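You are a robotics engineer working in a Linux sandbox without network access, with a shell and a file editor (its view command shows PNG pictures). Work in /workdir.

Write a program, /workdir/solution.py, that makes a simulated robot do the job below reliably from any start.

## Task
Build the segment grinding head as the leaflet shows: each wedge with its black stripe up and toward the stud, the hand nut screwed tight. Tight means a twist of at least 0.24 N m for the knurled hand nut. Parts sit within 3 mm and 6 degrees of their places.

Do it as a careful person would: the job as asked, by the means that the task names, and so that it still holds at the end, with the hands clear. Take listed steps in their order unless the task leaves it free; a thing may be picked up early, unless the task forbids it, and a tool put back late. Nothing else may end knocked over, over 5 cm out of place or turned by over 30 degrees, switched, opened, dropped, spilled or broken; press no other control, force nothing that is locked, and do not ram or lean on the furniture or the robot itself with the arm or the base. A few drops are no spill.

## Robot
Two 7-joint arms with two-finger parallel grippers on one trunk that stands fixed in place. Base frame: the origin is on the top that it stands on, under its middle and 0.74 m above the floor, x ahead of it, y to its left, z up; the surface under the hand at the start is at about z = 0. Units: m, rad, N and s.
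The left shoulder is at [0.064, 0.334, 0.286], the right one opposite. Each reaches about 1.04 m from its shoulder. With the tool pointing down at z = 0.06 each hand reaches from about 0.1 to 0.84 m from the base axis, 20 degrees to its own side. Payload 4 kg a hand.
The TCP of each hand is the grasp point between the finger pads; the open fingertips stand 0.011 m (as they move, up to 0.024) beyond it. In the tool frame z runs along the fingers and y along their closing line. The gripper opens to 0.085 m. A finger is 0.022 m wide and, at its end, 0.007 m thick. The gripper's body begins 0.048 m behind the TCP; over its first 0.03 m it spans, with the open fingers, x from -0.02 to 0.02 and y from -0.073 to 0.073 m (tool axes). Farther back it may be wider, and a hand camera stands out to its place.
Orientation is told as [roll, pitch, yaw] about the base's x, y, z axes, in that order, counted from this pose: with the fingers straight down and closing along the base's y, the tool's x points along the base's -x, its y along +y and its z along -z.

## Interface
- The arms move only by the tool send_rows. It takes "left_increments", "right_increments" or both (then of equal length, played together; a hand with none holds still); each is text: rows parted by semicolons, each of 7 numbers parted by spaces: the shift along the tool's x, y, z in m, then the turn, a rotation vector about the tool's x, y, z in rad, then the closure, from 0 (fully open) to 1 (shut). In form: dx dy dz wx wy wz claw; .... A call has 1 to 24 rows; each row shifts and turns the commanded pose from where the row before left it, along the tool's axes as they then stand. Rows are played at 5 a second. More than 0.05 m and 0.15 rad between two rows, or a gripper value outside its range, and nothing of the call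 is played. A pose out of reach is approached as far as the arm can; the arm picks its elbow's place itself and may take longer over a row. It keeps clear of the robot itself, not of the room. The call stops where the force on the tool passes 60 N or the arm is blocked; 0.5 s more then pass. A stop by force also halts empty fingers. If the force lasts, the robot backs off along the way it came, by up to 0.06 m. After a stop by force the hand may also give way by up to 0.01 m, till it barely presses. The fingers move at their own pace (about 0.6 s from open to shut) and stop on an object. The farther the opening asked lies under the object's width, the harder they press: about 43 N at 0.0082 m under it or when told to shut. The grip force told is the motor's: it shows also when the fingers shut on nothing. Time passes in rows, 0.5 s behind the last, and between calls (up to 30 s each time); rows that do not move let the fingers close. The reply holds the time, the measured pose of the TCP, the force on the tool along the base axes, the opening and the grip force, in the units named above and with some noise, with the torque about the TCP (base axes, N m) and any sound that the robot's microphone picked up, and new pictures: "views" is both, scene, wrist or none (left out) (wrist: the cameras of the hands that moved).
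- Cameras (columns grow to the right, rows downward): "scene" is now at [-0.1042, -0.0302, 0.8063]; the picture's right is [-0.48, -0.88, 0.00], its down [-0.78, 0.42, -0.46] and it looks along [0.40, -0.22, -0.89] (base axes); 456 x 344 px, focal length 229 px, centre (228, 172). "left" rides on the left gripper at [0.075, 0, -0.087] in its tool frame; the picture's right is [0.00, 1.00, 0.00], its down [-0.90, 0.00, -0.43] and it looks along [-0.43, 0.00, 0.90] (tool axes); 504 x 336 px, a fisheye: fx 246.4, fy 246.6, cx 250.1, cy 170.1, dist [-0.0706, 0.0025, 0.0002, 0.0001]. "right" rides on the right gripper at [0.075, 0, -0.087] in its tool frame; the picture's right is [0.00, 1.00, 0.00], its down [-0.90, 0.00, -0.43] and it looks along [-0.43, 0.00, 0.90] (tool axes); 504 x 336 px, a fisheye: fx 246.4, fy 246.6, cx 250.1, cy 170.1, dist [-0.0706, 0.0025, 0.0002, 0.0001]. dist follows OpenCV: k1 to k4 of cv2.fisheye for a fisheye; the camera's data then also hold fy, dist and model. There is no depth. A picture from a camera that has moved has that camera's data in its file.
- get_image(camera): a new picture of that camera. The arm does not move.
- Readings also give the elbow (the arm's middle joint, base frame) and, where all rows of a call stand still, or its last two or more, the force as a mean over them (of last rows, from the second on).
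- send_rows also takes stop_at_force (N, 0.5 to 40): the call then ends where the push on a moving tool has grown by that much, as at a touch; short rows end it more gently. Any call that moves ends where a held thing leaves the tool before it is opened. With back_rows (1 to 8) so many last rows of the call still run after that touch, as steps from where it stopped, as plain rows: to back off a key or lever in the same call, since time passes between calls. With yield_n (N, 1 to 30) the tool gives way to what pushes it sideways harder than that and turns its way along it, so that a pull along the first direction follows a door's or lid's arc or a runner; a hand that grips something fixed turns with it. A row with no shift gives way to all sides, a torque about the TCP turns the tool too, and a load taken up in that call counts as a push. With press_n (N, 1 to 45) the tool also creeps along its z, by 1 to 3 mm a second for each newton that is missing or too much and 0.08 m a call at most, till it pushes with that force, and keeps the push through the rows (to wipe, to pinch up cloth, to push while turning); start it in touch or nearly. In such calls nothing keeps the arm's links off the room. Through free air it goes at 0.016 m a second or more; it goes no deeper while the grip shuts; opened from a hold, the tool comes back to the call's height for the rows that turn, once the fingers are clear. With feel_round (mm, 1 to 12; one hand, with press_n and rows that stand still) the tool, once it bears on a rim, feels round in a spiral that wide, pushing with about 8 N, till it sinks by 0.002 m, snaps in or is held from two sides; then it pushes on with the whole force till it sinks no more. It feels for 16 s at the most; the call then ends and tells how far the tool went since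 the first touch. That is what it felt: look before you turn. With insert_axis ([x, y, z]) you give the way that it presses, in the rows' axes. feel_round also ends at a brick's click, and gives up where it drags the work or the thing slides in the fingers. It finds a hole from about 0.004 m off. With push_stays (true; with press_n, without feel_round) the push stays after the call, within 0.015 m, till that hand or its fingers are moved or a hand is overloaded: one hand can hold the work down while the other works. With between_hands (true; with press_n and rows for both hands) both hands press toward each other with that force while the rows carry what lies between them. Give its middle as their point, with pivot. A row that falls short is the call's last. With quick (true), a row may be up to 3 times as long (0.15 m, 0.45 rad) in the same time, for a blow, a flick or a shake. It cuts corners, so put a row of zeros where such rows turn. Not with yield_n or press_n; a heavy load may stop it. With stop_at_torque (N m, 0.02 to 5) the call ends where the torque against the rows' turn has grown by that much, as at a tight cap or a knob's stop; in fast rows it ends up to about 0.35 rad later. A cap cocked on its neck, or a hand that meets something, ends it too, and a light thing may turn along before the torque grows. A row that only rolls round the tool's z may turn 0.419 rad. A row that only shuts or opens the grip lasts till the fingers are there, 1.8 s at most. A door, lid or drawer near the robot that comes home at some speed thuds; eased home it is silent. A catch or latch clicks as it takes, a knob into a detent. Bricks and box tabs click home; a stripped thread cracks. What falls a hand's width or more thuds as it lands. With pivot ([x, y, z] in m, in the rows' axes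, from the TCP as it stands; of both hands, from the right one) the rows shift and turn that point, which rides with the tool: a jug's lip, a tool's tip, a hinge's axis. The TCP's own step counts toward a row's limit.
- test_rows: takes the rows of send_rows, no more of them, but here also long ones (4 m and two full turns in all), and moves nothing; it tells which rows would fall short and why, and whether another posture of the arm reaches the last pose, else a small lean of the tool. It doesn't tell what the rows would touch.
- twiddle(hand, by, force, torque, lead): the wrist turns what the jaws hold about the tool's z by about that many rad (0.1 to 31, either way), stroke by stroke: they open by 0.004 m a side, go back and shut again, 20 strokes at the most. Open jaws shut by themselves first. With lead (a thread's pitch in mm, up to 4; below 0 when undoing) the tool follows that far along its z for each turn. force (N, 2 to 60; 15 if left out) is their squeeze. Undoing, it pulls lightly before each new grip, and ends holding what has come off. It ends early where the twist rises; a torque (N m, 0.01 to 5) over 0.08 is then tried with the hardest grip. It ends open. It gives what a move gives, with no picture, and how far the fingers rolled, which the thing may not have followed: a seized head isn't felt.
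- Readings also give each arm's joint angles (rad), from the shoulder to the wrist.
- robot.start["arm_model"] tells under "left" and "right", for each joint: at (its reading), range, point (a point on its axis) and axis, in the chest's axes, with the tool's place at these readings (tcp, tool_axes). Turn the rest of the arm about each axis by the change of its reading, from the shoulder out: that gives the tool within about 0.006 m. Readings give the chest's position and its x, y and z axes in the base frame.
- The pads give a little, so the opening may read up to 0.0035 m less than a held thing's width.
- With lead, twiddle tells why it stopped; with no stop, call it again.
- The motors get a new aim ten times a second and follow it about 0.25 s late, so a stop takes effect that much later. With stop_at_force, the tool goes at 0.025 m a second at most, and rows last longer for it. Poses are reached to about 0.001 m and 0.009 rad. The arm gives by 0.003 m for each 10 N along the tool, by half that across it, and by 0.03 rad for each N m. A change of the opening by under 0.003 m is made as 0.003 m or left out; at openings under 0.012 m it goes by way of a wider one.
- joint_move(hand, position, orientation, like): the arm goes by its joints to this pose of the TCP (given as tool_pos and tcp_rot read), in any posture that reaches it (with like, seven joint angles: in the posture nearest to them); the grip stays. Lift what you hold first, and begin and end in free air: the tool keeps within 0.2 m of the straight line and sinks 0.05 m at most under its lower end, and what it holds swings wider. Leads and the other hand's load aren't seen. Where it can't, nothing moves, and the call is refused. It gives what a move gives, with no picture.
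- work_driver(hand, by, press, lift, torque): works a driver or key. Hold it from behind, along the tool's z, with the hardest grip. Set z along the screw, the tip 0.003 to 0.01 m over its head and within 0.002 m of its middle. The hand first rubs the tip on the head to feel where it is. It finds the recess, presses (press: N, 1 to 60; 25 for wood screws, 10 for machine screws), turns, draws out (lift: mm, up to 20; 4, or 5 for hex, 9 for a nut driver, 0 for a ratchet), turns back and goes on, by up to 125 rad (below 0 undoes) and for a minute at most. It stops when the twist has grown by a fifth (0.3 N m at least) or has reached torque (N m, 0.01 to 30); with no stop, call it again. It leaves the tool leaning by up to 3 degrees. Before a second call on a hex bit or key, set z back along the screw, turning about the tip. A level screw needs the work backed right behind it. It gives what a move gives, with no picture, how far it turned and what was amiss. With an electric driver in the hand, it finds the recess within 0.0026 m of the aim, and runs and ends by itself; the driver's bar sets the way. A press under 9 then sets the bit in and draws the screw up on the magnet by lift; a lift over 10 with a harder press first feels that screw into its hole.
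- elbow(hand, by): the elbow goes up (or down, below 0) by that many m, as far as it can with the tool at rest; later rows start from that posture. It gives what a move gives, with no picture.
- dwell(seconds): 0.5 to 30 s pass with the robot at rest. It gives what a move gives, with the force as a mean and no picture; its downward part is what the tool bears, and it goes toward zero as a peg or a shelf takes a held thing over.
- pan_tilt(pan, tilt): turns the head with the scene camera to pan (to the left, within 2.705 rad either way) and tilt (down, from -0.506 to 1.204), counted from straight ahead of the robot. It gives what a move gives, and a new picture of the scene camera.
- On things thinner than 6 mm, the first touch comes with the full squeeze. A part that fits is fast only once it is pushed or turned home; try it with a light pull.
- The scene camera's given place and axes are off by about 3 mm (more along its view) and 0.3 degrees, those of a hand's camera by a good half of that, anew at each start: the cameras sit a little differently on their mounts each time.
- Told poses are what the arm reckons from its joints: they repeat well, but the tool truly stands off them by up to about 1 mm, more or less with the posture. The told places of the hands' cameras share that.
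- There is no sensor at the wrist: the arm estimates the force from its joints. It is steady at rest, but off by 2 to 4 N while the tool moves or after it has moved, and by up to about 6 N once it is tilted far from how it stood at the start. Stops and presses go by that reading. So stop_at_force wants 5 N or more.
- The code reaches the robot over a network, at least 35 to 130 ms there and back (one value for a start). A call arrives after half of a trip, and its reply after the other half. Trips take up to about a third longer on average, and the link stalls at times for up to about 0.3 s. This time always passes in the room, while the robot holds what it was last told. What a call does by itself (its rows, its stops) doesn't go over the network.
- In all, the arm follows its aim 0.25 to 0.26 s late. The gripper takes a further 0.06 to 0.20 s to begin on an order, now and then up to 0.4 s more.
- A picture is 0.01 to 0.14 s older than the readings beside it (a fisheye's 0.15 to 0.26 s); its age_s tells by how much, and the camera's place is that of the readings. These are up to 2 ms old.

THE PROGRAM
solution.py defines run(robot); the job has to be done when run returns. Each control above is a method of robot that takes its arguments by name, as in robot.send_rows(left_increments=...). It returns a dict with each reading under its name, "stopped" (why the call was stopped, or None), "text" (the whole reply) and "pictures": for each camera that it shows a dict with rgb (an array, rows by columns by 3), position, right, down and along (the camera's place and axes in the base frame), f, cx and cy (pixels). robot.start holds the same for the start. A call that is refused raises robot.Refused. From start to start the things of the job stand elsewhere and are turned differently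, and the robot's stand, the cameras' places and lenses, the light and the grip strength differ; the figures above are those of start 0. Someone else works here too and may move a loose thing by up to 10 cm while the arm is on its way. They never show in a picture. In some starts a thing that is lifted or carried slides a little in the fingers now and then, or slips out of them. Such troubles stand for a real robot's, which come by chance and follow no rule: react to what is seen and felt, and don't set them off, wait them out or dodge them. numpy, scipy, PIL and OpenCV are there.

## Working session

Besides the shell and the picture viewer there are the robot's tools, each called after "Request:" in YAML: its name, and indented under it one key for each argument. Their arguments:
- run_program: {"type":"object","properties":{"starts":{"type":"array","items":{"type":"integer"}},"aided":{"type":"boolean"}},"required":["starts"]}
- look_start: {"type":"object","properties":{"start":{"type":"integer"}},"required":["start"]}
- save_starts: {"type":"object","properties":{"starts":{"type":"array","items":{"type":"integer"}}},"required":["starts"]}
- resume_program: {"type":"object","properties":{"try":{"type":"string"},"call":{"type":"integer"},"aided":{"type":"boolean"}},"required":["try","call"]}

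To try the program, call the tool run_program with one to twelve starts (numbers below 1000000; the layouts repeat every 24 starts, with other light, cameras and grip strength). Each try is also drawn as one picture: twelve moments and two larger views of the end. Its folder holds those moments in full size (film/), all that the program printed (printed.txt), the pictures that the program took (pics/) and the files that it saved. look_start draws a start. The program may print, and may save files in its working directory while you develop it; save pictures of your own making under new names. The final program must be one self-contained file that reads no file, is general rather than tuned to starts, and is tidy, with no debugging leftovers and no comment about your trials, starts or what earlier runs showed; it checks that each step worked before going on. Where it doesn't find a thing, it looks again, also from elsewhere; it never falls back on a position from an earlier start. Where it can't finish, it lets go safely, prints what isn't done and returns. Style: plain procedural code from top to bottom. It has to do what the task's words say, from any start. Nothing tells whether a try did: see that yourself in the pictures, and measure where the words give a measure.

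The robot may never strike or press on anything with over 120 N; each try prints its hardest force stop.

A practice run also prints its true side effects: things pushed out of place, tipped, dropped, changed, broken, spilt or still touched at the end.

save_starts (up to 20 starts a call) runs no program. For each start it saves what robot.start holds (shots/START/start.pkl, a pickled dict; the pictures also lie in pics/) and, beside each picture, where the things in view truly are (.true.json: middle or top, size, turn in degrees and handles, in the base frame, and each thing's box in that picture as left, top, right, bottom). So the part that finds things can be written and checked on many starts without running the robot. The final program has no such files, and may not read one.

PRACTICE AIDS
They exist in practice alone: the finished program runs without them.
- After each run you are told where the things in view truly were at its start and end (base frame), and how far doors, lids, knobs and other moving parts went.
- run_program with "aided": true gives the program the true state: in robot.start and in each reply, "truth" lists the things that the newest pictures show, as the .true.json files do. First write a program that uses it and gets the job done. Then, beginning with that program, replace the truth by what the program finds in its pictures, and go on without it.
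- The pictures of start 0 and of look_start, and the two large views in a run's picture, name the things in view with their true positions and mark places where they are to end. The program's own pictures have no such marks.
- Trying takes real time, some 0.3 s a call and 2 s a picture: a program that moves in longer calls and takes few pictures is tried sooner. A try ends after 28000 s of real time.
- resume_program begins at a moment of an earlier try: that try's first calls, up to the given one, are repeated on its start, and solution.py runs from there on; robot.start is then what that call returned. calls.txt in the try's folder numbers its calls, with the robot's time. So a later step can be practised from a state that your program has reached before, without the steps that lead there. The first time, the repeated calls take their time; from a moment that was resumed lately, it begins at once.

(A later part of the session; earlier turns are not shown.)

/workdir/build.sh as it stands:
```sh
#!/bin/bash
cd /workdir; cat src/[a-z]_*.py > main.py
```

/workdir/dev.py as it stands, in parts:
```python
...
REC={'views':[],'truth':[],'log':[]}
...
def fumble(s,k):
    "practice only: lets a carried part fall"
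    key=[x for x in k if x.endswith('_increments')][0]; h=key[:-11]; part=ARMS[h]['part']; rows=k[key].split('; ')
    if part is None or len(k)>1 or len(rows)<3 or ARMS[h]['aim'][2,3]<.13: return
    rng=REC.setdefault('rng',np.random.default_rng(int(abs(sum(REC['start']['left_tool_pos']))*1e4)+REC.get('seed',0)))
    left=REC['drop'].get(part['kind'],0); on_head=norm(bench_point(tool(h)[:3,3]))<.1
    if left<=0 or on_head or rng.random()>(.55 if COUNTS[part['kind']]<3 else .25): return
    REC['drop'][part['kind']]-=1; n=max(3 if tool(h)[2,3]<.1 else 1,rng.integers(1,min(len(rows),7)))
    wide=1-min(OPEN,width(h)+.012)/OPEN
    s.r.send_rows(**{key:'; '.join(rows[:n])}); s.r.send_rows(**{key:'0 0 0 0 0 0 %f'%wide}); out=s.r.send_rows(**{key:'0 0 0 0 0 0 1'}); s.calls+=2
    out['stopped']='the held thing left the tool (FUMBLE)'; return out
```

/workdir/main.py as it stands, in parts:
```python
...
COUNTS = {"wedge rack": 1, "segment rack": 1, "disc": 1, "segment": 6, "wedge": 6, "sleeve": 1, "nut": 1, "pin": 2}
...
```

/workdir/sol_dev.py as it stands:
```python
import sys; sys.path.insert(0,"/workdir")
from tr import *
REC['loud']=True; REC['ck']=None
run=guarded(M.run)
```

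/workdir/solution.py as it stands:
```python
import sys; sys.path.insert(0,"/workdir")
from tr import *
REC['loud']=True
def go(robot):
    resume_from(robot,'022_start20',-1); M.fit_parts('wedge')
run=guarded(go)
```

```bash
cd /workdir; sed -n 281,540p src/g_job.py; cat tr.py lg.sh lg2.sh
```

```text
    slid = merit.max() > 1.15 * merit[:3 * len(fine)].max() + 0.03 and (off > 0.0022 or turned > 0.035)
    if slid:
        arm["grip"] = inverse(held) @ poses[merit.argmax()]
    return slid


def seat_for(hand, seats, seat_costs):
    """The best seat for the held part and the posture above it."""
    arm = ARMS[hand]
    return pairing(hand, arm["part"], inverse(arm["grip"])[None], np.array([arm["wide"]]), np.zeros(1), seats, seat_costs)[2:]


def bring(hand, seats, seat_costs):
    """Carries the held part to above the best of the seats. Gives that seat, or None."""
    arm = ARMS[hand]
    part = arm["part"]
    for _ in range(4):
        seat, posture = seat_for(hand, seats, seat_costs)
        if seat is None:
            return None
        arrived = travel(hand, shifted(seat @ inverse(arm["grip"]), lift_for(part["kind"], seat)), posture)
        view = snap(hand)
        if arm["part"] is None:
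            return None
        if not check_grip(hand, view) and arrived:
            return seat
        if not arrived:
            off, turned = difference(seats, seat)
            seat_costs = seat_costs + 2 * ((off < 0.01) & (turned < 0.6))
    return None


def let_go(hand):
    """Opens the fingers and draws the hand back. The part is taken to stay where it is."""
    arm = ARMS[hand]
    part, arm["part"] = arm["part"], None
    part.update(pose=tool(hand) @ arm["grip"], examined=False)
    set_opening(hand, max(arm["wide"] + SLACK, width(hand)))
    withdraw(hand)


def sink(hand, depth):
    """Lowers the held part by at most that much, till it bears on something."""
    aim = ARMS[hand]["aim"]
    depths = np.unique(np.minimum(np.r_[0.0015, 0.003, 0.0045, np.arange(0.008, depth + 0.004, 0.004)], depth))
    follow(hand, shifted(aim, -depths[:, None] * UP), stop_at_force=7)


def height_over(hand, seat):
    return (tool(hand) @ ARMS[hand]["grip"])[2, 3] - seat[2, 3]


def set_down(hand):
    """Stands the held part on a free spot of the table."""
    arm = ARMS[hand]
    part = arm["part"]
    seat = bring(hand, *table_seats(part))
    if seat is None:
        return
    for height in (0.04, 0.015):
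        move(hand, shifted(seat @ inverse(arm["grip"]), height * UP))
    view = snap(hand)
    if arm["part"] is not None and check_grip(hand, view):
        move(hand, shifted(seat @ inverse(arm["grip"]), 0.015 * UP), stop_at_force=8)
    if arm["part"] is not None:
        sink(hand, 0.019)
    if arm["part"] is not None:
        level = abs(height_over(hand, seat)) < 0.003
        let_go(hand)
        part.update(pose=rested(part["kind"], part["pose"])[0], sure=level)


def head_frame(hand, view):
    """The bench frame as it appears from where the hand now stands."""
    arm, bench = ARMS[hand], WORLD["bench"]
    solids = part_solids() + head_solids()[2:] + solids_of(arm["part"]["kind"], view["tool"] @ arm["grip"])
    T, met = fit_shape([view], HEAD_EDGES, bench, near(bench, [5e-4, 5e-4, 1.5e-4, 0.001, 0.001, 0.002]), [3, 2, 1.5, 1.5], solids)
    return T if met > 0.35 and difference(T, bench)[0] < 0.003 else bench


def feel_in(hand, width_mm, press=10):
    """Feels round for the opening under the held part, and pushes the part in."""
    rest(hand, 2, press_n=press, feel_round=width_mm, insert_axis=(-ARMS[hand]["aim"][2, :3]).tolist())


def insert(hand, seat):
    """Lowers the held part into its seat on the head. Tells whether it got there; the fingers stay shut."""
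    arm = ARMS[hand]
    kind, local = arm["part"]["kind"], inverse(WORLD["bench"]) @ seat
    entry = ENTRIES[kind] - lowest(kind, seat)
    hover = entry + (0.024 if kind == "segment" else 0.009)
    enough = {"nut": entry - 0.0005, "sleeve": 0.012, "wedge": 0.0028}.get(kind, 0.0075)
    shifts = {"wedge": pose([[-0.0012, 0, 0], [-0.0022, 0, 0]]), "disc": pose(R=turn(2, np.array([0.05, -0.05, 0.1, -0.1])))}
    bias = pose([-0.0005 * (kind == "wedge"), 0, 0])
    for attempt in range(3):
        move(hand, shifted(seat @ bias @ inverse(arm["grip"]), hover * UP))
        view = snap(hand)
        if arm["part"] is None:
            return False
        check_grip(hand, view)
        seat = head_frame(hand, view) @ local
        for height in (0.0055, 0.0035, 0.0015):
            if LINK["now"]["stopped"] is None:
                steer(hand, shifted(seat @ bias @ inverse(arm["grip"]), (entry + height) * UP), stop_at_force=7)
        if arm["part"] is not None:
            sink(hand, height_over(hand, seat) + 0.004)
        if arm["part"] is not None and height_over(hand, seat) > entry - 0.008 and (attempt or kind == "nut"):
            feel_in(hand, 3 + attempt // 2 * 2)
        for shift in shifts.get(kind, pose([[0, 0, 0]])):
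            height = height_over(hand, seat)
            if arm["part"] is not None and 0.0028 < height < entry - 0.004 and kind != "nut":
                move(hand, shifted(seat @ shift @ inverse(arm["grip"]), (height + 0.002) * UP), step=0.002)
                sink(hand, height + 0.006)
        if arm["part"] is None or height_over(hand, seat) < enough:
            return arm["part"] is not None
        move(hand, shifted(arm["aim"], (hover - height_over(hand, seat)) * UP), stop_at_force=25)
    return False


def screw(hand, by):
    """Turns the nut along its thread. Gives how far the fingers rolled, and why they stopped."""
    reply = LINK["robot"].twiddle(hand=hand, by=by, force=20, torque=TWIST, lead=1000 * THREAD_PITCH * np.sign(by))
    LINK["now"] = reply
    ARMS[hand].update(aim=tool(hand), opening=width(hand))
    return abs(reply["fingers rolled"]), reply["stopped"]


def tighten(hand, seat):
    """Screws the nut down till it is felt to be tight. If it binds early, it is unscrewed and held again."""
    arm = ARMS[hand]
    home, turned = (seat @ inverse(arm["grip"]))[2, 3], 0
    for _ in range(7):
        rolled, stopped = screw(hand, 12.5)
        turned += rolled
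        ahead = max(THREAD_LENGTH - THREAD_PITCH * turned / (2 * np.pi), 0)
        if stopped is not None:
            break
        steer(hand, shifted(arm["aim"], (home + ahead - 0.001 - arm["aim"][2, 3]) * UP), stop_at_force=8)
    if "torque" in (stopped or "") and ahead < 0.003:
        return True
    for _ in range(4):
        if stopped is not None and width(hand) > arm["wide"] + 0.003:
            screw(hand, -min(turned + 4, 31))
    set_opening(hand, 0)
    return False


def place_of(kind, T):
    """The number of the head's place in which a part at T sits, or None."""
    off, turned = difference(WORLD["bench"] @ places_of(kind)[:, None] @ symmetries_of(kind), T)
    near_enough = ((off < 0.0027) & (turned < (0.15 if kind in ("pin", "sleeve", "nut") else 0.08))).any(1)
    return int(near_enough.argmax()) if near_enough.any() else None


def deliver(hand):
    """Puts the held part into a free place of the head and lets it go."""
    arm = ARMS[hand]
    part = arm["part"]
    kind = part["kind"]
    seat = bring(hand, *head_seats(kind))
    if seat is None or kind == "nut" and not coaxial(inverse(arm["grip"])):
        return
    if insert(hand, seat) and (kind != "nut" or tighten(hand, seat)):
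        let_go(hand)
        part.update(pose=seat, place=place_of(kind, seat))
        WORLD["mirages"].clear()
    elif arm["part"] is not None:
        raise_part(hand)


def drop_gently(hand):
    """Lowers the held part where it is, as far as it goes, and lets it go."""
    part = ARMS[hand]["part"]
    sink(hand, lowest(part["kind"], tool(hand) @ ARMS[hand]["grip"]) + 0.003)
    if ARMS[hand]["part"] is not None:
        let_go(hand)
        part["sure"] = False


# ---------------------------------------------------------------- the job

def sits_right(part, views):
    kind, seat, solids = part["kind"], part["pose"], head_solids()[:2] + part_solids([part])
    T, met = fit_thing(kind, views, seat, near(seat, [0.002, 0.002, 0.002, 0.04, 0.04, 0.04]), [4, 3, 2, 1.5], solids)
    off, turned = difference(T, seat)
    return met > 0.22 and off < 0.003 and turned < 0.09 and (kind != "wedge" or mark_contrast(kind, views, T, solids) >= 0)


def inspect(kind):
    """Looks at the head from two sides, and closely at parts of this kind that don't seem to sit right."""
    views = look_round(WORLD["bench"][:3, 3] + 0.07 * UP, [0.2, 0.24, 0.3], 2)
    for part in [part for part in parts_of(kind) if not sits_right(part, views)]:
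        if not sits_right(part, look_round(part["pose"][:3, 3] + 0.01 * UP, [0.17, 0.21, 0.26, 0.32], leave_out=[part])):
            part.update(place=None, sure=False)


def carry_out(plan):
    """Moves a part as planned. One that doesn't get into the head is set down again."""
    hand, part = plan["hand"], plan["part"]
    take_turn(hand)
    if not close_in(hand, part, plan["grasp"], plan["wide"], plan["posture"]):
        return
    if "push" in plan:
        return shove(hand, part, plan["push"], plan["on_top"])
    take(hand, part, plan["grasp"], plan["wide"])
    for way in (deliver, set_down, drop_gently)[not plan["to_head"]:]:
        if ARMS[hand]["part"] is not None:
            way(hand)


def fit_parts(kind):
    """Puts all parts of a kind into their places. Tells whether they are seen to sit there."""
    for _ in range(4 * COUNTS[kind] + 20):
        if not loose(kind) and not missing(kind):
            inspect(kind)
        for name in ORDER:
            search(name, everywhere=name == kind and not loose(kind))
        for part in loose(kind):
            if not part["sure"]:
                examine(part)
            if part["pose"] is not None and kind != "nut":
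                part["place"] = place_of(kind, part["pose"])
        if not loose(kind):
            if all(part["last"] is None for part in missing(kind)):
                return not missing(kind)
            continue
        plan = choose(kind)
        if plan is None:
            return False
        carry_out(plan)
    return False


def wake(robot):
    for store in (LINK, ARMS, CAMERAS, WORLD):
        store.clear()
    LINK.update(robot=robot, now=robot.start, busy=None)
    WORLD.update(parts=[], views=[], mirages=[], floor=0.1)
    for hand in HANDS:
        read_arm(hand, robot.start)
    return [develop(camera, robot.start["pictures"][camera]) for camera in ("scene", *HANDS)]


def run(robot):
    steps = list(ORDER)
    try:
        if find_head(wake(robot)):
            take_stock()
            while steps and fit_parts(steps[0]):
                steps.pop(0)
    except robot.Refused as refusal:
        print("The robot refused a move:", refusal)
    for hand in HANDS:
        ARMS[hand]["aim"] = tool(hand)
        if ARMS[hand]["part"] is not None:
            drop_gently(hand)
    if LINK["busy"] is not None:
        park(LINK["busy"])
    print("Not done: fitting of " + ", ".join(steps) + "." if steps else "The grinding head is built and the nut is tight.")
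"logs what the program does, by wrapping its functions"
from dev import *
import dev
def wrap_fn(name,before=None,after=None):
    f=getattr(M,name)
    def g(*a,**k):
        b=before(*a,**k) if before else None
        r=f(*a,**k)
        if after: after(r,b,*a,**k)
        return r
    setattr(M,name,g)
def loc(T): return (inverse(WORLD['bench'])@T)
def where(T):
    L=loc(T); return '%s up %s'%((L[:3,3]*1000).round(1),L[:3,2].round(2))
NAMES=dict(pin='drive pin',sleeve='nylon sleeve',wedge='brass wedge',disc='clamp disc',segment='grinding segment',nut='hand nut')
def truth_near(kind,T):
    c=[(norm(np.array(c)-T[:3,3]),c,y,t) for c,y,t in true_of(NAMES[kind])]
    if not c: return ''
    d,c,y,t=min(c,key=lambda x:x[0]); return 'TRUE off %s tilt %s (mine %.0f)'%(((np.array(c)-T[:3,3])*1000).round(1),t,np.degrees(np.arccos(min(1,abs(T[2,2])))))
FITS=[]
wrap_fn('fit_thing',None,lambda r,b,*a,**k:FITS.append(r[1]) or FITS.__delitem__(slice(0,-20)))
def a_choose(r,b,kind):
    if r is None: say('NO PLAN',kind,[where(p['pose']) for p in loose(kind)],len(missing(kind))); return
    T=r['part']['pose']@r['grasp']
    say('plan',r['part']['kind'],r['hand'],'PUSH' if 'push' in r else 'head' if r['to_head'] else 'TABLE','cost %.1f'%r['cost'],where(r['part']['pose']),'w %.0f tilt %.0f'%(r['wide']*1000,np.degrees(np.arccos(min(1,-T[2,2])))))
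wrap_fn('choose',None,a_choose)
def a_confirm(r,b,part,view):
    keep(view,'pick',kind=part['kind'],T=part['pose'])
    say('  confirm' if r else '  NOT CONFIRMED','%.2f'%FITS[-1],((part['pose']-b)[:3,3]*1000).round(1),truth_near(part['kind'],part['pose']))
wrap_fn('confirm',lambda part,view:part['pose'].copy(),a_confirm)
SHUT=[0]
wrap_fn('set_opening',None,lambda r,b,h,o:o or SHUT.__setitem__(0,width(h)))
wrap_fn('take',None,lambda r,b,h,*a:ARMS[h]['part'] or say('  TAKE FAILED',SHUT[0],width(h)))
wrap_fn('close_in',None,lambda r,b,h,*a:r or say('  CLOSE IN FAILED'))
wrap_fn('shove',lambda h,p,push,t:tool(h),lambda r,b,h,p,push,t:say('  SHOVED',t,(push*1000).round(),where(p['pose'])))
def a_grip(r,b,h,view):
    arm=ARMS[h]; T=view['tool']@arm['grip']; kind=arm['part']['kind']; keep(view,'slid' if r else 'held',kind=kind,T=T,T0=view['tool']@b,wide=arm['wide'],true=true_of(NAMES[kind]))
    d=arm['grip']@inverse(b)
    far=min([norm(np.array(c)-T[:3,3]) for c,y,t in true_of(NAMES[kind])] or [0])
    if r or far>.002 or REC.get('all'): say('  SLID' if r else '  grip',((arm['grip']-b)[:3,3]*1000).round(1),mm(d)[4],truth_near(kind,T))
wrap_fn('check_grip',lambda h,v:ARMS[h]['grip'].copy(),a_grip)
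SEAT=[None]
def a_frame(r,b,h,view): SEAT[0]=r@SEAT[1]; REC.get('all') and say('  frame',mm(inverse(WORLD['bench'])@r)[:3])
wrap_fn('head_frame',None,a_frame)
def b_insert(h,seat): SEAT[:]=[seat,loc(seat)]
def a_insert(r,b,h,seat): r or say('  INSERT FAILED'); SEAT[0]=None
wrap_fn('insert',b_insert,a_insert)
def off_seat(h): return mm(inverse(SEAT[0])@tool(h)@ARMS[h]['grip'])[:3] if SEAT[0] is not None else ''
wrap_fn('sink',lambda h,d:off_seat(h),lambda r,b,h,d:say('  sink',b,'->',off_seat(h)))
wrap_fn('feel_in',None,lambda r,b,h,*a:say('  FELT',off_seat(h),LINK['now']['stopped'][:70] if LINK['now']['stopped'] else None))
wrap_fn('forget',lambda part,point:sys._getframe(2).f_code.co_name,lambda r,b,part,point:say('  FORGET',part['kind'],'by',b,(loc(pose(point))[:3,3]*1000).round()))
def a_identify(r,b,kind,clues,seed,*a):
    if WORLD['floor']==0:
        say('  identify',kind,len(clues),'%.2f'%r[1],*((where(r[0]),truth_near(kind,r[0])) if r[0] is not None else ()))
        if r[0] is not None:
            for v,_ in clues[:3]: keep(v,'identify',kind=kind,T=r[0])
wrap_fn('identify',None,a_identify)
wrap_fn('survey',lambda *a:say('survey'))
wrap_fn('take_stock',None,lambda r,b:say('stock',{k:(len(missing(k)),sum(not p['sure'] for p in parts_of(k))) for k in COUNTS if missing(k) or not all(p['sure'] for p in parts_of(k))},WORLD['hands']))
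wrap_fn('set_down',lambda h:say('  set down'))
wrap_fn('drop_gently',lambda h:say('  DROP GENTLY'))
wrap_fn('travel',None,lambda r,b,h,*a:r or say('  travel failed',h))
wrap_fn('park',None,lambda r,b,h:r or say('  PARK FAILED',h))
def b_fit(kind):
    if REC.get('ck'): checkpoint('%s_%s'%(REC['ck'],kind))
wrap_fn('fit_parts',b_fit)
def go_on(first):
    for kind in ORDER[ORDER.index(first):]:
        if not M.fit_parts(kind): print('Not done',kind); break
    M.park(LINK['busy'])
wrap_fn('screw',None,lambda r,b,h,by:say('  screw',round(by,1),r[0],r[1],'z %.1f w %.1f'%(tool(h)[2,3]*1000,width(h)*1000)))
wrap_fn('tighten',None,lambda r,b,*a:say('  tighten',r))
def a_sits(r,b,part,views):
    if not r or REC.get('all'): say('  sits' if r else '  DOES NOT SIT',part['kind'],part['place'],'%.2f'%FITS[-1],truth_near(part['kind'],part['pose']))
    if not r:
        for v in views[:3]: keep(v,'sits',kind=part['kind'],T=part['pose'])
wrap_fn('sits_right',None,a_sits)
wrap_fn('find_pins',None,lambda r,b,*a:WORLD['floor']==0 and say('  pins',[('%.2f'%s,where(T),truth_near('pin',T)) for T,s in r[:2]]))
wrap_fn('deliver',lambda h:ARMS[h]['part'],lambda r,b,h:b['place'] is None and say('  DELIVER FAILED','held' if ARMS[h]['part'] else 'lost'))
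import copy
def b_travel(h,T,q): return copy.deepcopy(dict(h=h,T=T,q=q,calls=LINK['robot'].calls,now=slim(LINK['now']),busy=LINK['busy'],arms=ARMS,world={k:v for k,v in WORLD.items() if k!='views'}))
wrap_fn('travel',b_travel,lambda r,b,*a:REC.setdefault('travels',[]).append({**b,'ok':r}))

def resume_from(robot,run,call):
    "state of a recorded run at the first travel from that call on"
    import glob
    R=pickle.load(open(glob.glob(f'/workdir/runs/{run}*/rec.pkl')[0],'rb')); f=R['travels'][-1] if call<0 else [t for t in R['travels'] if t['calls']==call][0]
    ARMS.update(f['arms']); WORLD.update(f['world']); WORLD.setdefault('leaflet',np.array([.182,0,0])); LINK.update(now=f['now'],busy=f['busy'],robot=robot); REC['start']=R['start']
    for c,raw,now in R['views'][:12]: _v=dev._dev(c,raw)
    for c,m in R['mounts'].items(): CAMERAS[c]['mount']=m
    for p in WORLD['parts']: p['tried']=[]
#!/bin/bash
# unusual events of runs
for r in "$@"; do for d in runs/$r*/; do echo "== $d"; grep -aE "stock|survey|FAILED|NOT|NO PLAN|SLID|FORGET|FELT|identify|pins|PUSH|TABLE|DROP|REFUSED|Error|Traceback|Not done|stop:|tighten F|SIT" $d/log.txt | grep -av "it sank and bears again, or is held from two sides; the comm\|stop: twiddle\|by examine\|FELT.* 1[01]\.[0-9 ]*\]\|stock {}" | sed 's/ stopped in row.*//; s/  */ /g; s/ #[0-9]*\]/]/; s/up \[-*0\. -*0\. 1\.\]//; s/TRUE off/T/; s/), (.*//' | tail -n +2 | awk '{k=$0; sub(/cost [0-9.]*/,"",k); sub(/ w [0-9]* tilt.*/,"",k)} !s[k]++' | cut -c1-${W:-110} | head -${N:-22}; done; done
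#!/bin/bash
# log of a run between two times
awk -v a=$2 -v b=$3 '{t=substr($0,2,6)+0} t>=a&&t<=b' runs/$1*/log.txt | grep -av "${X:-grip \[\| jm \|sink\|by examine\|  confirm}" | sed 's/ #[0-9]*\]/]/; s/  */ /g; s/TRUE off/T/; s/ stopped in row.*: the \(.*\);.*/ \1/; s/up \[-*0\. -*0\. 1\.\]//' | cut -c1-${W:-120} | awk '{k=$1 $2 $3 $4 $5} k!=p{print} {p=k}' | head -${N:-50}
```

```bash
cd /workdir; cat src/e_find.py
```

```text
# ---------------------------------------------------------------- finding the parts

def range_image(view, solids):
    camera = camera_pose(view)
    rays = CAMERAS[view["camera"]]["rays"][1::3, 1::3] @ camera[:3, :3].T
    ranges = cv2.resize(free_range(camera[:3, 3], rays, solids), view["clear"].shape[::-1], interpolation=cv2.INTER_NEAREST)
    return cv2.erode(ranges, np.ones((3, 3)))


def clues_for(kind, views, leave_out=()):
    """Per view and pixel: how surely it shows a new thing of this kind, whether it tells anything, and the free range."""
    colour, clues = KINDS[kind]["colour"], []
    alike = [part for part in WORLD["parts"] if part["pose"] is not None and KINDS[part["kind"]]["colour"] == colour]
    solids = head_solids() + part_solids([*leave_out, *alike])
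    for view in views:
        ranges = range_image(view, solids + [box(pose([0, 0, -0.51]), [4, 4, 1])])
        if "backdrop" not in view:
            view["backdrop"] = range_image(view, backdrop_solids() + trunk_solids() + view["arms"])
        tells = (view["clear"] & (ranges < view["backdrop"])).astype(np.uint8)
        for part in alike:
            if not any(part is p for p in leave_out):
                paint(tells, project(view, carry(part["pose"], KINDS[part["kind"]]["corners"] * 1.04)), 0)
        shows = cv2.GaussianBlur(view["colours"][colour].astype(np.float32), (0, 0), 0.8)
        clues.append((view, np.dstack([shows * tells, tells, ranges]).astype(np.float32)))
    return clues


def votes(clues, points):
    """In how many views each point shows the colour, and in how many it could."""
    counts = np.zeros(points.shape[:-1] + (2,))
    for view, clue in clues:
        values = sample(clue, project(view, points))
        counts += values[..., :2] * (norm(points - camera_pose(view)[:3, 3]) < values[..., 2] + 0.002)[..., None]
    return counts[..., 0], counts[..., 1]


def filling(kind, clues, poses):
    """How well things at these poses stay within the coloured pixels (0 to 1)."""
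    skin = KINDS[kind]["skin"]
    hits, chances = votes(clues, carry(poses, skin * (1 - 0.003 / KINDS[kind]["size"])))
    return ((hits + 0.25) / (chances + 0.4)).mean(-1)


def lowest(kind, poses):
    return carry(poses, KINDS[kind]["corners"])[..., 2].min(-1)


def guess_poses(kind, clues, seed):
    """Poses of a thing round a seed point that fill the colour well: one for each way to rest, and some leaning ones."""
    random, rests, reach = np.random.default_rng(0), KINDS[kind]["rests"], KINDS[kind]["size"].max() / 2
    leans = np.arange(len(rests) + 2 * (KINDS[kind]["colour"] != "wood")) >= len(rests)
    count = (len(leans), 360)
    R = np.concatenate([np.repeat(rests[:, None], count[1], 1), spin(random.normal(0, 2, (leans.sum(), count[1], 3)))])
    poses = pose(seed + random.uniform(-0.8, 0.8, count + (3,)) * reach, turn(2, random.uniform(0, 2 * np.pi, count)) @ R)
    poses[:, ::2, 2, 3] -= lowest(kind, poses[:, ::2])
    for scale in (0.3, 0.2, 0.14, 0.09, 0.06, 0.035, 0.02, 0):
        poses[..., 2, 3] -= np.minimum(lowest(kind, poses), 0)
        scores = filling(kind, clues, poses)
        best = np.take_along_axis(poses, np.argsort(-scores)[:, :8, None, None], 1)
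        noise = random.normal(0, scale, (len(leans), 128, 6)) * (np.arange(128) >= 8)[:, None]
        noise[~leans, :, 3:5] = 0
        poses = np.tile(best, (1, 16, 1, 1))
        poses = pose(poses[..., :3, 3] + noise[..., :3] * reach * [0.7, 0.7, 0.35], spin(1.5 * noise[..., 3:]) @ poses[..., :3, :3])
    scores, kept = scores.max(1), []
    for i in np.argsort(-scores - 0.02 * ~leans):
        skin = carry(poses[i, 0], KINDS[kind]["skin"])
        unlike = all(np.min([distance(solid, skin) for solid in solids_of(kind, T)], 0).max() > 0.003 for T in kept)
        if unlike and scores[i] > max(scores.max() - 0.08, 0.5):
            kept.append(poses[i, 0])
    return kept


def rested(kind, T):
    """The pose T, set level and down on the table where it nearly is so, and the spreads that then remain."""
    downs = KINDS[kind]["rests"][:, 2] @ T[:3, :3].T
    if kind in ROUND:
        flat = T[:3, 2] * UP @ UP * T[:3, 2] - UP
        downs = np.array([T[:3, 2] * np.sign(T[2, 2]), -flat / (norm(flat) + 1e-9)])
    up = downs[np.abs(downs[:, 2]).argmax() if kind == "segment" else downs[:, 2].argmax()]
    if abs(up[2]) < np.cos(0.12):
        return T, np.array([0.004, 0.004, 0.004, 0.2, 0.2, 0.2])
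    T = pose(T[:3, 3], spin(-lean_of(up * np.sign(up[2]))) @ T[:3, :3])
    if lowest(kind, T) > 0.004:
        return T, np.array([0.004, 0.004, 0.004, 0.004, 0.004, 0.2])
    return shifted(T, -lowest(kind, T) * UP), np.array([0.004, 0.004, 1e-4, 0.001, 0.001, 0.2])


def mark_contrast(kind, views, T, solids):
    """How much darker than the face round it a wedge's stripe or the nut's hole looks (-1 to 1); 0 if it isn't seen."""
    points, contrasts = carry(T, DARK_MARKS[kind]), [0.0]
    for view in views:
        sight = camera_pose(view)[:3, 3] - points[0]
        if sight @ T[:3, 2] * np.sign(DARK_MARKS[kind][0, 2]) > 0.3 * norm(sight):
            mark, plain = np.log(sample(view["rgb"][..., 0], project(view, points)) + 4).reshape(2, 4)
            contrasts += list((plain - mark)[unhidden(view, points, solids + view["arms"]).reshape(2, 4).all(0)])
    return np.clip(2 * np.mean(contrasts), -1, 1)


def own_solids(kind, T):
    """What of a stepped part can hide its own edges."""
    return [(place, half - [0, 0, 0.001], radius - 0.001) for place, half, radius in solids_of(kind, T) if kind in ("disc", "nut")]


def fit_thing(kind, views, T, prior, reaches, solids):
    T, met = fit_shape(views, KINDS[kind]["edges"], T, prior, reaches, solids + own_solids(kind, T))
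    if kind in DARK_MARKS:
        contrast = mark_contrast(kind, views, T, solids)
        met *= 0.8 + 0.2 * contrast if kind == "wedge" else 1 + 0.6 * contrast
    return T, met


def settle(kind, views, T, solids):
    """Fits a thing's edges, starting at T and at its twins. Gives the best pose and how well it fits."""
    starts = [rested(kind, T @ twin) for twin in KINDS[kind]["twins"]]
    fits = [fit_thing(kind, views, start, near(start, spread), [3, 2], solids) for start, spread in starts]
    start, spread = rested(kind, max(fits, key=lambda fit: fit[1])[0])
    T, met = fit_thing(kind, views, start, near(start, spread), [2, 1.5, 1.5], solids)
    return T, met * (0.93 if spread[3] > 0.1 else 1)


def refuted(point):
    """Whether a close look has shown that there is no part at this point."""
    return any(norm(point - mirage) < 0.008 for mirage in WORLD["mirages"])


def best_clues(clues, point, count):
    """The clues of the nearest views that show a point."""
    costs = [norm(camera_pose(view)[:3, 3] - point) + 1 - votes([(view, clue)], point + block([0.02] * 3))[1].mean() for view, clue in clues]
    return [clues[i] for i in np.argsort(costs)[:count] if costs[i] < 1.3]


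def identify(kind, clues, seed, hunches=()):
    """The pose of the thing at a seed point, and how credible it is."""
    clues = best_clues(clues, seed, 6)
    views, solids = [view for view, _ in clues], trunk_solids() + bench_solids() + part_solids()
    massive = trunk_solids() + backdrop_solids() + part_solids() + [cylinder(WORLD["bench"], HEAD_RADIUS, 2 * POCKET_FLOOR)]
    best = (None, 0.0)
    for guess in [*hunches, *guess_poses(kind, clues, seed)] if len(clues) > 1 else []:
        T, met = settle(kind, views, guess, solids)
        score = met * filling(kind, clues, T)
        if score > best[1] and not refuted(T[:3, 3]) and clearance(carry(T, KINDS[kind]["skin"] * 0.5), 0.0, massive) > -0.009:
            best = (T, score)
    return best


def spot(kind, views, low, high):
    """Gives poses to the missing things of a kind that the views show between two corners on the bench."""
    if kind == "pin":
        return spot_pins(views, low, high)
    cell = 0.005 if KINDS[kind]["size"].min() < 0.02 and KINDS[kind]["size"].max() < 0.05 else 0.008
    axes = [np.arange(a, b, cell) for a, b in zip(low, high)] + [np.arange(0.006, 0.095, 0.01)]
    points = carry(WORLD["bench"], grid(*axes)).reshape(*map(len, axes), 3)
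    likely = np.ones(points.shape[:-1])
    blur = np.sort(KINDS[kind]["size"])[1] / 4 / cell
    for part in missing(kind):
        clues, open_cells = clues_for(kind, views), likely > 0.45
        hits, chances = votes(clues, points[open_cells])
        likely[open_cells], likely[~open_cells] = hits / (chances + 0.8), 0
        merit, around = (ndimage.gaussian_filter(likely * (likely > 0.45), [k * blur, k * blur, 0.4]) for k in (1, 4))
        merit, found = merit * (merit > 0.15) * (1 - around) ** 2, []
        while len(found) < 10 and merit.max() > 0 and not any(score > 0.55 for _, score in found):
            seed = points[np.unravel_index(merit.argmax(), merit.shape)]
            merit[norm(points - seed) < 0.012 + KINDS[kind]["size"].max() / 3] = 0
            found.append(identify(kind, clues, seed))
        T, score = max(found + [(None, 0.0)], key=lambda fit: fit[1])
        if score < 0.3:
            return
        part.update(pose=T, sure=score > 0.4 and abs(lowest(kind, T)) < 1e-4 and rested(kind, T)[1][3] < 0.1, examined=False)


def edge_field(views, frame, half, height, solids):
    """The edges on a level plane that the views agree on, per millimetre, as complex numbers of twice their angle."""
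    x, y = (np.arange(-round(h / 0.001), round(h / 0.001) + 1) * 0.001 for h in half)
    coarse = carry(frame, grid(x[::4], y[::4], [height]))
    total, weight = np.zeros((len(x), len(y)), np.complex64), 0
    for view in views:
        seen = unhidden(view, coarse, solids + view["arms"]) * np.clip(0.38 / norm(coarse - camera_pose(view)[:3, 3]), 0, 1) ** 4
        if seen.max() > 0.3:
            seen = cv2.resize(seen.reshape(len(x[::4]), -1), (len(y), len(x)))
            log = top_map(view, np.log(view["rgb"] + 20), frame, half, 0.001, height)
            slope = cv2.Sobel(log, cv2.CV_32F, 0, 1) + 1j * cv2.Sobel(log, cv2.CV_32F, 1, 0)
            total += seen * (slope ** 2).mean(-1) / ((np.abs(slope) ** 2).mean(-1) + 0.15 ** 2)
            weight = weight + seen
    return total / np.maximum(weight, 2.5)


def outline_match(field, sides):
    """How well each place of an edge field shows all the sides (points, normal) of an outline."""
    (rows, columns), padded, score = field.shape, np.pad(field, 25), 1
    for points, normal in sides:
        across = (padded * complex(normal[0], -normal[1]) ** 2).real
        met = sum(across[i:i + rows, j:j + columns] for i, j in np.round(points[:, :2] / 0.001).astype(int) + 25)
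        score = score * np.clip(met / len(points), 0.05, 1)
    return score ** (1 / len(sides))


def guess_pins(views, low, high, solids):
    """Pins mirror what is round them. Standing ones are told by their round end, lying ones by their outline."""
    frame, half = WORLD["bench"] @ pose([*(np.add(low, high) / 2), 0]), np.subtract(high, low) / 2
    arc = grid([0.0046], [-0.001, 0, 0.001], [0])
    standing = [(np.eye(3), [(arc @ R.T, R[:, 0]) for R in turn(2, np.arange(8) * np.pi / 4)])]
    bar = [(grid(np.linspace(-0.02, 0.02, 15), [side * 0.005], [0]), 1) for side in (1, -1)]
    bar += [(grid([side * 0.0222], np.linspace(-0.003, 0.003, 5), [0]), 0) for side in (1, -1)]
    lying = [(R @ turn(1, np.pi / 2), [(points @ R.T, R[:, axis]) for points, axis in bar]) for R in turn(2, np.arange(36) * np.pi / 36)]
    guesses = []
    for ground, holes in ((0, []), (0.018, [0.006]), (HEAD_TOP, [PIN_TOP - 0.045, POCKET_FLOOR])):
        for middle, height, ways in [(ground + 0.005, 0, lying)] + [(foot + 0.0225, 0.0225, standing) for foot in [ground, *holes]]:
            field = edge_field(views, frame, half, middle + height, solids)
            scores = np.array([outline_match(field, sides) for _, sides in ways])
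            best = scores.max(0)
            for cell in np.argwhere((best == ndimage.maximum_filter(best, 15)) & (best > 0.25)):
                T = frame @ pose([*((cell - np.array(best.shape) // 2) * 0.001), middle], ways[scores[:, cell[0], cell[1]].argmax()][0])
                drop = free_range(T[:3, 3] * [1, 1, 0] + UP, -UP[None], solids)[0]
                if abs(1 - min(drop, 1) - ground) < 0.004:
                    guesses.append((best[tuple(cell)], T))
    return sorted(guesses, key=lambda guess: -guess[0])


def find_pins(views, low, high):
    """The poses of pins between two corners on the bench, and how credible each is; the best first."""
    solids, found = trunk_solids() + bench_solids() + part_solids(), []
    for score, T in guess_pins(views, low, high, solids)[:40]:
        some = sorted(views, key=lambda view: difference(view["told"], T)[0])[:6]
        points = carry(T, grid([0], [0], [0.0225] if T[2, 2] > 0.9 else np.linspace(-0.018, 0.018, 7)))
        grey = np.concatenate([sample(view["colours"]["grey"], project(view, points))[unhidden(view, points, solids)] for view in some])
        if grey.sum() > 0.6 * len(grey) and not refuted(T[:3, 3]):
            T, met = fit_thing("pin", some, T, near(T, [0.002, 0.002, 3e-4, 0.01, 0.01, 0.1]), [2, 1.5, 1.5], solids)
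            found.append((T, score * met))
    return sorted(found, key=lambda fit: -fit[1])


def spot_pins(views, low, high):
    for T, score in find_pins(views, low, high) if missing("pin") else []:
        if missing("pin") and score > 0.15 and clearance(carry(T, KINDS["pin"]["skin"]), 0.0, solids_for(loose("pin"))) > 0:
            missing("pin")[0].update(pose=T, sure=score > 0.35, examined=False)


def survey(rows=(-0.17, 0.11), columns=(-0.36, -0.18, 0.0, 0.2, 0.4)):
    """Pictures the bench from above."""
    points = carry(WORLD["bench"], [[x, y, 0.02] for k, y in enumerate(columns) for x in rows[::1 - 2 * (k % 2)]])
    views = []
    for point in points[::-1] if LINK["busy"] == "left" else points:
        for hand in hands_for(point):
            view = look_at(hand, point, [0.33, 0.38, 0.44], limit=4)
            if view is not None:
                views.append(view)
                break
    return views


def look_round(point, ranges, count=3, leave_out=()):
    """Pictures of a point from several sides."""
    views = []
    for hand in hands_for(point):
        for R in turn(2, polar(hand, pose(point))[0] + np.pi / 2 + 2 * np.pi * np.arange(count) / count):
            view = look_at(hand, point, ranges, R @ [np.sin(0.4), 0, -np.cos(0.4)], leave_out=leave_out, limit=4.5)
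            if view is not None and all(difference(view["told"], known["told"])[0] > 0.03 for known in views):
                views.append(view)
        if len(views) > 1:
            break
    return views


# ---------------------------------------------------------------- keeping track of the parts

COUNTS = {"wedge rack": 1, "segment rack": 1, "disc": 1, "segment": 6, "wedge": 6, "sleeve": 1, "nut": 1, "pin": 2}


def parts_of(kind):
    return [part for part in WORLD["parts"] if part["kind"] == kind]


def missing(kind):
    return [part for part in parts_of(kind) if part["pose"] is None]


def loose(kind):
    return [part for part in parts_of(kind) if part["pose"] is not None and part["place"] is None]


def bench_point(point):
    return carry(inverse(WORLD["bench"]), point[None])[0, :2]


def spot_all(views):
    for kind in list(COUNTS)[:-1]:
        spot(kind, views, [-0.34, 0.1 if kind == "segment rack" else -0.48], [0.3, -0.1 if kind == "wedge rack" else 0.48])
    for rack in loose("wedge rack"):
        middle = bench_point(rack["pose"][:3, 3])
        spot("pin", views, middle - [0.15, 0.09], middle + [0.15, 0.09])


def take_stock():
    """Finds the racks and all parts. The pins are first looked for on the wedges' rack."""
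    WORLD["parts"] = [{"kind": kind, "pose": None, "place": None, "last": None, "sure": True, "examined": False, "tried": []}
                      for kind, count in COUNTS.items() for _ in range(count)]
    views = WORLD.pop("views") + survey()
    find_leaflet(views)
    spot_all(views)
    if any(missing(kind) for kind in COUNTS):
        spot_all(views + survey((-0.27, -0.05, 0.16), (-0.42, -0.27, -0.09, 0.1, 0.3)))
    WORLD["floor"] = 0


def examine(part):
    """Looks at a part closely from three sides and finds its pose anew."""
    kind, hunch, point = part["kind"], part["pose"], part["pose"][:3, 3]
    views = look_round(point, [0.17, 0.21, 0.26, 0.32], leave_out=[part])
    forget(part, point)
    if kind == "pin":
        T, score = [*find_pins(views, bench_point(point) - 0.04, bench_point(point) + 0.04), (None, 0)][0]
    else:
        T, score = identify(kind, clues_for(kind, views), point, [hunch])
    if score > {"pin": 0.17, "nut": 0.33}.get(kind, 0.25):
        part.update(pose=T, sure=True, examined=True)
    else:
        WORLD["mirages"].append(point)


def recover(kind, views, middle, reach):
    """Spots missing parts on the bench round a point and examines doubtful finds, till there are no more."""
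    for _ in range(4):
        lost = missing(kind)
        spot(kind, views, *np.clip([middle - reach, middle + reach], [-0.45, -0.7], [0.3, 0.65]))
        doubtful = [part for part in lost if part["pose"] is not None and not part["sure"]]
        for part in doubtful:
            examine(part)
            part["last"] = None
        if not doubtful or not missing(kind):
            return


def search(kind, everywhere):
    """Looks for the missing parts of a kind round where they were last, and then, if asked, everywhere."""
    views = []
    for part in missing(kind):
        if part["pose"] is None and part["last"] is not None:
            point, part["last"] = part["last"], None
            views += look_round(point + 0.02 * UP, [0.26, 0.31, 0.38])
            recover(kind, views, bench_point(point), 0.2)
    for plan in ((), ((-0.32, -0.07, 0.18), (-0.55, -0.3, -0.09, 0.1, 0.3, 0.5))):
        if everywhere and missing(kind):
            WORLD["mirages"].clear()
            views += survey(*plan)
            recover(kind, views, np.zeros(2), 1)


def colour_share(view, kind, poses, solids=()):
    """For poses of a part: the share of its skin that the picture can show, and of that the share in its colour."""
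    points = carry(poses, KINDS[kind]["skin"] * (1 - 0.004 / KINDS[kind]["size"]))
    seen = unhidden(view, points, solids)
    shows = sample(view["colours"][KINDS[kind]["colour"]], project(view, points))
    return seen.mean(-1), ((shows * seen).sum(-1) + 0.5) / (seen.sum(-1) + 1)


def review(view):
    """Doubts the loose parts that a picture should show but doesn't."""
    for part in loose("wedge") + loose("segment") + loose("disc"):
        solids = trunk_solids() + bench_solids() + part_solids([part]) + view["arms"]
        seen, coloured = colour_share(view, part["kind"], part["pose"], solids)
        if seen > 0.8 and coloured < 0.2 and difference(part["pose"], view["told"])[0] < 0.3:
            forget(part, part["pose"][:3, 3])


def confirm(part, view):
    """Refits a loose part in a close picture. Tells whether it lies where it was thought to."""
    kind, solids = part["kind"], trunk_solids() + bench_solids() + part_solids([part])
    start, spread = rested(kind, part["pose"])
    T, met = fit_thing(kind, [view], start, near(start, np.minimum(spread, [0.002, 0.002, 1e-4, 0.01, 0.01, 0.05])), [3, 2, 1.5], solids)
    if kind not in ("pin", "nut"):
        met *= colour_share(view, kind, T, solids)[1]
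    off, turned = difference(T, start)
    if met < (0.12 if part["examined"] else 0.25) or off > 0.004 or turned > 0.15:
        return False
    if kind == "wedge" and mark_contrast(kind, [view], T, solids) < -0.1:
        return False
    part["pose"] = T
    return True
```

```bash
cd /workdir; N=60 ./lg.sh 022_start15; tail -3 runs/022_start15/log.txt; cat runs/022_start15/printed.txt
```

```text
== runs/022_start15/
[ 151.7] FORGET pin by note [-111. -249. 169.]
[ 153.7] TAKE FAILED 0.0101 0.0
[ 173.0] pins [('0.37', '[-110.8 -249.8 28.4] ', 'T [-0.2 -0.2 0.6] tilt 0 (mine 0)'
[ 188.1] FORGET pin by note [-110. -251. 169.]
[ 190.1] TAKE FAILED 0.0101 0.0
[ 204.8] pins [('0.39', '[-109.6 -249.7 28.4] ', 'T [-0.3 -0.4 0.6] tilt 0 (mine 0)'
[ 287.7] FORGET sleeve by note [-116. -336. 121.]
[ 289.7] TAKE FAILED 0.0277 0.0
[ 304.1] identify sleeve 3 0.71 [-117.5 -340.7 6.5]  T [0.5 0.7 0.5] tilt 0 (mine 0)
[ 370.6] plan wedge left TABLE cost 11.8 [-204.9 117. 20. ]  w 14 tilt 30
[ 380.8] stop: send_rows
[ 382.9] FORGET wedge by note [ -81. -154. 180.]
[ 394.0] identify wedge 3 0.26 [-104.4 -140.6 20. ]  T [-0.6 2.6 3. ] tilt 55 (mine 0)
[ 394.0] identify wedge 3 0.61 [-105.2 -138.4 22.8] up [ 0.17 -0.8 0.57] T [0.2 0.4 0.2] tilt 55 (mine 55)
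[ 413.8] identify wedge 3 0.53 [-105.1 -138.4 22.9] up [ 0.16 -0.8 0.57] T [0.1 0.4 0.1] tilt 55 (mine 55)
[ 426.1] FORGET wedge by note [ 45. 121. 149.]
[ 428.2] TAKE FAILED 0.03 0.0
[ 440.5] identify wedge 3 0.51 [ 43.4 124.3 20. ]  T [-0.3 0.6 0. ] tilt 0 (mine 0)
[ 440.5] identify wedge 3 0.48 [ 43.4 124.4 19.4]  T [-0.3 0.6 0.6] tilt 0 (mine 0)
[ 440.5] identify wedge 3 0.52 [ 43.4 124.4 20. ]  T [-0.3 0.5 0. ] tilt 0 (mine 0)
[ 516.9] SLID [-1.1 -0. 3.7] -0.46 T [ 0.5 -0.6 -0.2] tilt 0 (mine 1)
[ 590.0] plan wedge right TABLE cost 11.4 [-105.1 -138.4 22.9] up [ 0.16 -0.8 0.57] w 14 tilt 10
[ 603.6] stop: send_rows
[ 606.7] FORGET wedge by note [ 131. -411. 164.]
[ 633.5] identify wedge 3 0.72 [ 58.6 -543.3 5.5] up [-0.24 0.96 0.12] T [-0.7 -0.7 -0.5] tilt 83 (mine 83)
[ 700.0] TAKE FAILED 0.0 0.0468
[ 716.8] identify disc 3 0.60 [ 20.3 419.6 12.9] up [ 0. -0. 1.] T [-0.1 0.3 0.1] tilt 0 (mine 0)
[ 728.8] FORGET disc by note [ 20. 420. 129.]
[ 730.8] TAKE FAILED 0.0367 0.0
[ 744.6] identify disc 3 0.66 [ 23.5 418.5 12.9]  T [-0.3 0.4 0.1] tilt 0 (mine 0)
[ 800.3] FORGET segment by note [-129. 299. 207.]
[ 803.1] DELIVER FAILED lost
[ 814.6] identify segment 3 0.61 [-44.2 265.1 25. ] up [ 0.94 -0.35 0. ] T [ 0.3 -0.1 0. ] tilt 90 (mine 90)
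[ 828.7] FORGET segment by note [-33. 118. 189.]
[ 830.8] TAKE FAILED 0.0499 0.0
[ 844.4] identify segment 3 0.68 [-99.2 132.2 25. ] up [ 0.98 -0.21 -0. ] T [-0.7 0.8 0. ] tilt 90 (mine 90)
[ 951.7] SLID [-1.8 0. 0.9] -2.29 T [1.1 0.8 2.6] tilt 1 (mine 3)
[ 956.8] SLID [-1. -0. 3.] 0.46 T [-0.3 -0.3 2.8] tilt 1 (mine 0)
[ 958.9] SLID [-4.1 -0. 0.5] -4.58 T [ 0. -0.3 1.6] tilt 4 (mine 5)
[ 970.5] plan segment right TABLE cost 19.6 [-99.2 132.2 25. ] up [ 0.98 -0.21 -0. ] w 18 tilt 0
[1013.6] REFUSED joint_move it found no way there; nothing moved
[1013.6] CLOSE IN FAILED
[1035.0] stop: send_rows
[1036.4] FORGET segment by note [-274. 20. 175.]
[1038.4] TAKE FAILED 0.0179 0.0
[1057.3] REFUSED joint_move it found no way there; nothing moved
[1071.5] identify segment 3 0.60 [-264. -28.5 9. ] up [-0.63 -0.77 0. ] T [ 0.1 -0.5 -0. ] tilt 90 (mine 90)
[1071.5] plan segment right TABLE cost 9.0 [-264. -28.5 9. ] up [-0.63 -0.77 0. ] w 50 tilt 45
[1172.3] FORGET nut by note [ 83. -300. 122.]
[1174.3] TAKE FAILED 0.0355 0.0
[1186.3] identify nut 3 0.31 [ 26.1 -111.9 38.5] up [0.04 0.91 0.41] T [ 70. -138.2 -28.5] tilt 180 (mine 66)
[1186.3] identify nut 3 1.02 [ 95.4 -250. 10. ] up [-0. 0. -1.] T [ 0.7 -0.1 0. ] tilt 180 (mine 0)
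[1186.3] plan nut right TABLE cost 15.7 [ 95.4 -250. 10. ] up [-0. 0. -1.] w 36 tilt 30
[1201.6] FORGET nut by note [ 95. -270. 153.]
[1217.2] identify nut 3 0.89 [ 97.2 -272.1 10. ] up [-0. -0. -1.] T [0.8 0.1 0. ] tilt 180 (mine 0)
[1217.2] plan nut right TABLE cost 15.8 [ 97.2 -272.1 10. ] up [-0. -0. -1.] w 36 tilt 30
[1239.8] plan nut right TABLE cost 9.4 [ 100.3 -379.8 18.2] up [-0.71 0.71 0. ] w 36 tilt 30
[1495.9 #1000]   tighten True
[1514.9 #1009]   jm left
[1530.1 #1018] cpu 118.4 pictures 161
The grinding head is built and the nut is tight.
VERDICT {'segment': (6, 1.1, 0), 'wedge': (6, 1.5, 1), 'pin': (2, 1.2, 0), 'sleeve': (1, 0.5, 0), 'disc': (1, 1.1, 0)}
```

```bash
cd /workdir; python - <<'E'
s=open('dev.py').read()
s=s.replace("""    REC['drop'][part['kind']]-=1;""","""    if 'raise_part' in [f.name for f in traceback.extract_stack()] and rng.random()>.15: return
    REC['drop'][part['kind']]-=1;""").replace("(.55 if COUNTS[part['kind']]<3 else .25)","(.7 if COUNTS[part['kind']]<3 else .3)").replace("rng.integers(1,min(len(rows),7))","rng.integers(1,max(2,min(len(rows)*3//4,14)))")
open('dev.py','w').write(s)
E
./build.sh; cp sol_dev.py solution.py; python -c "import main"
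```

```text
(no output)
```

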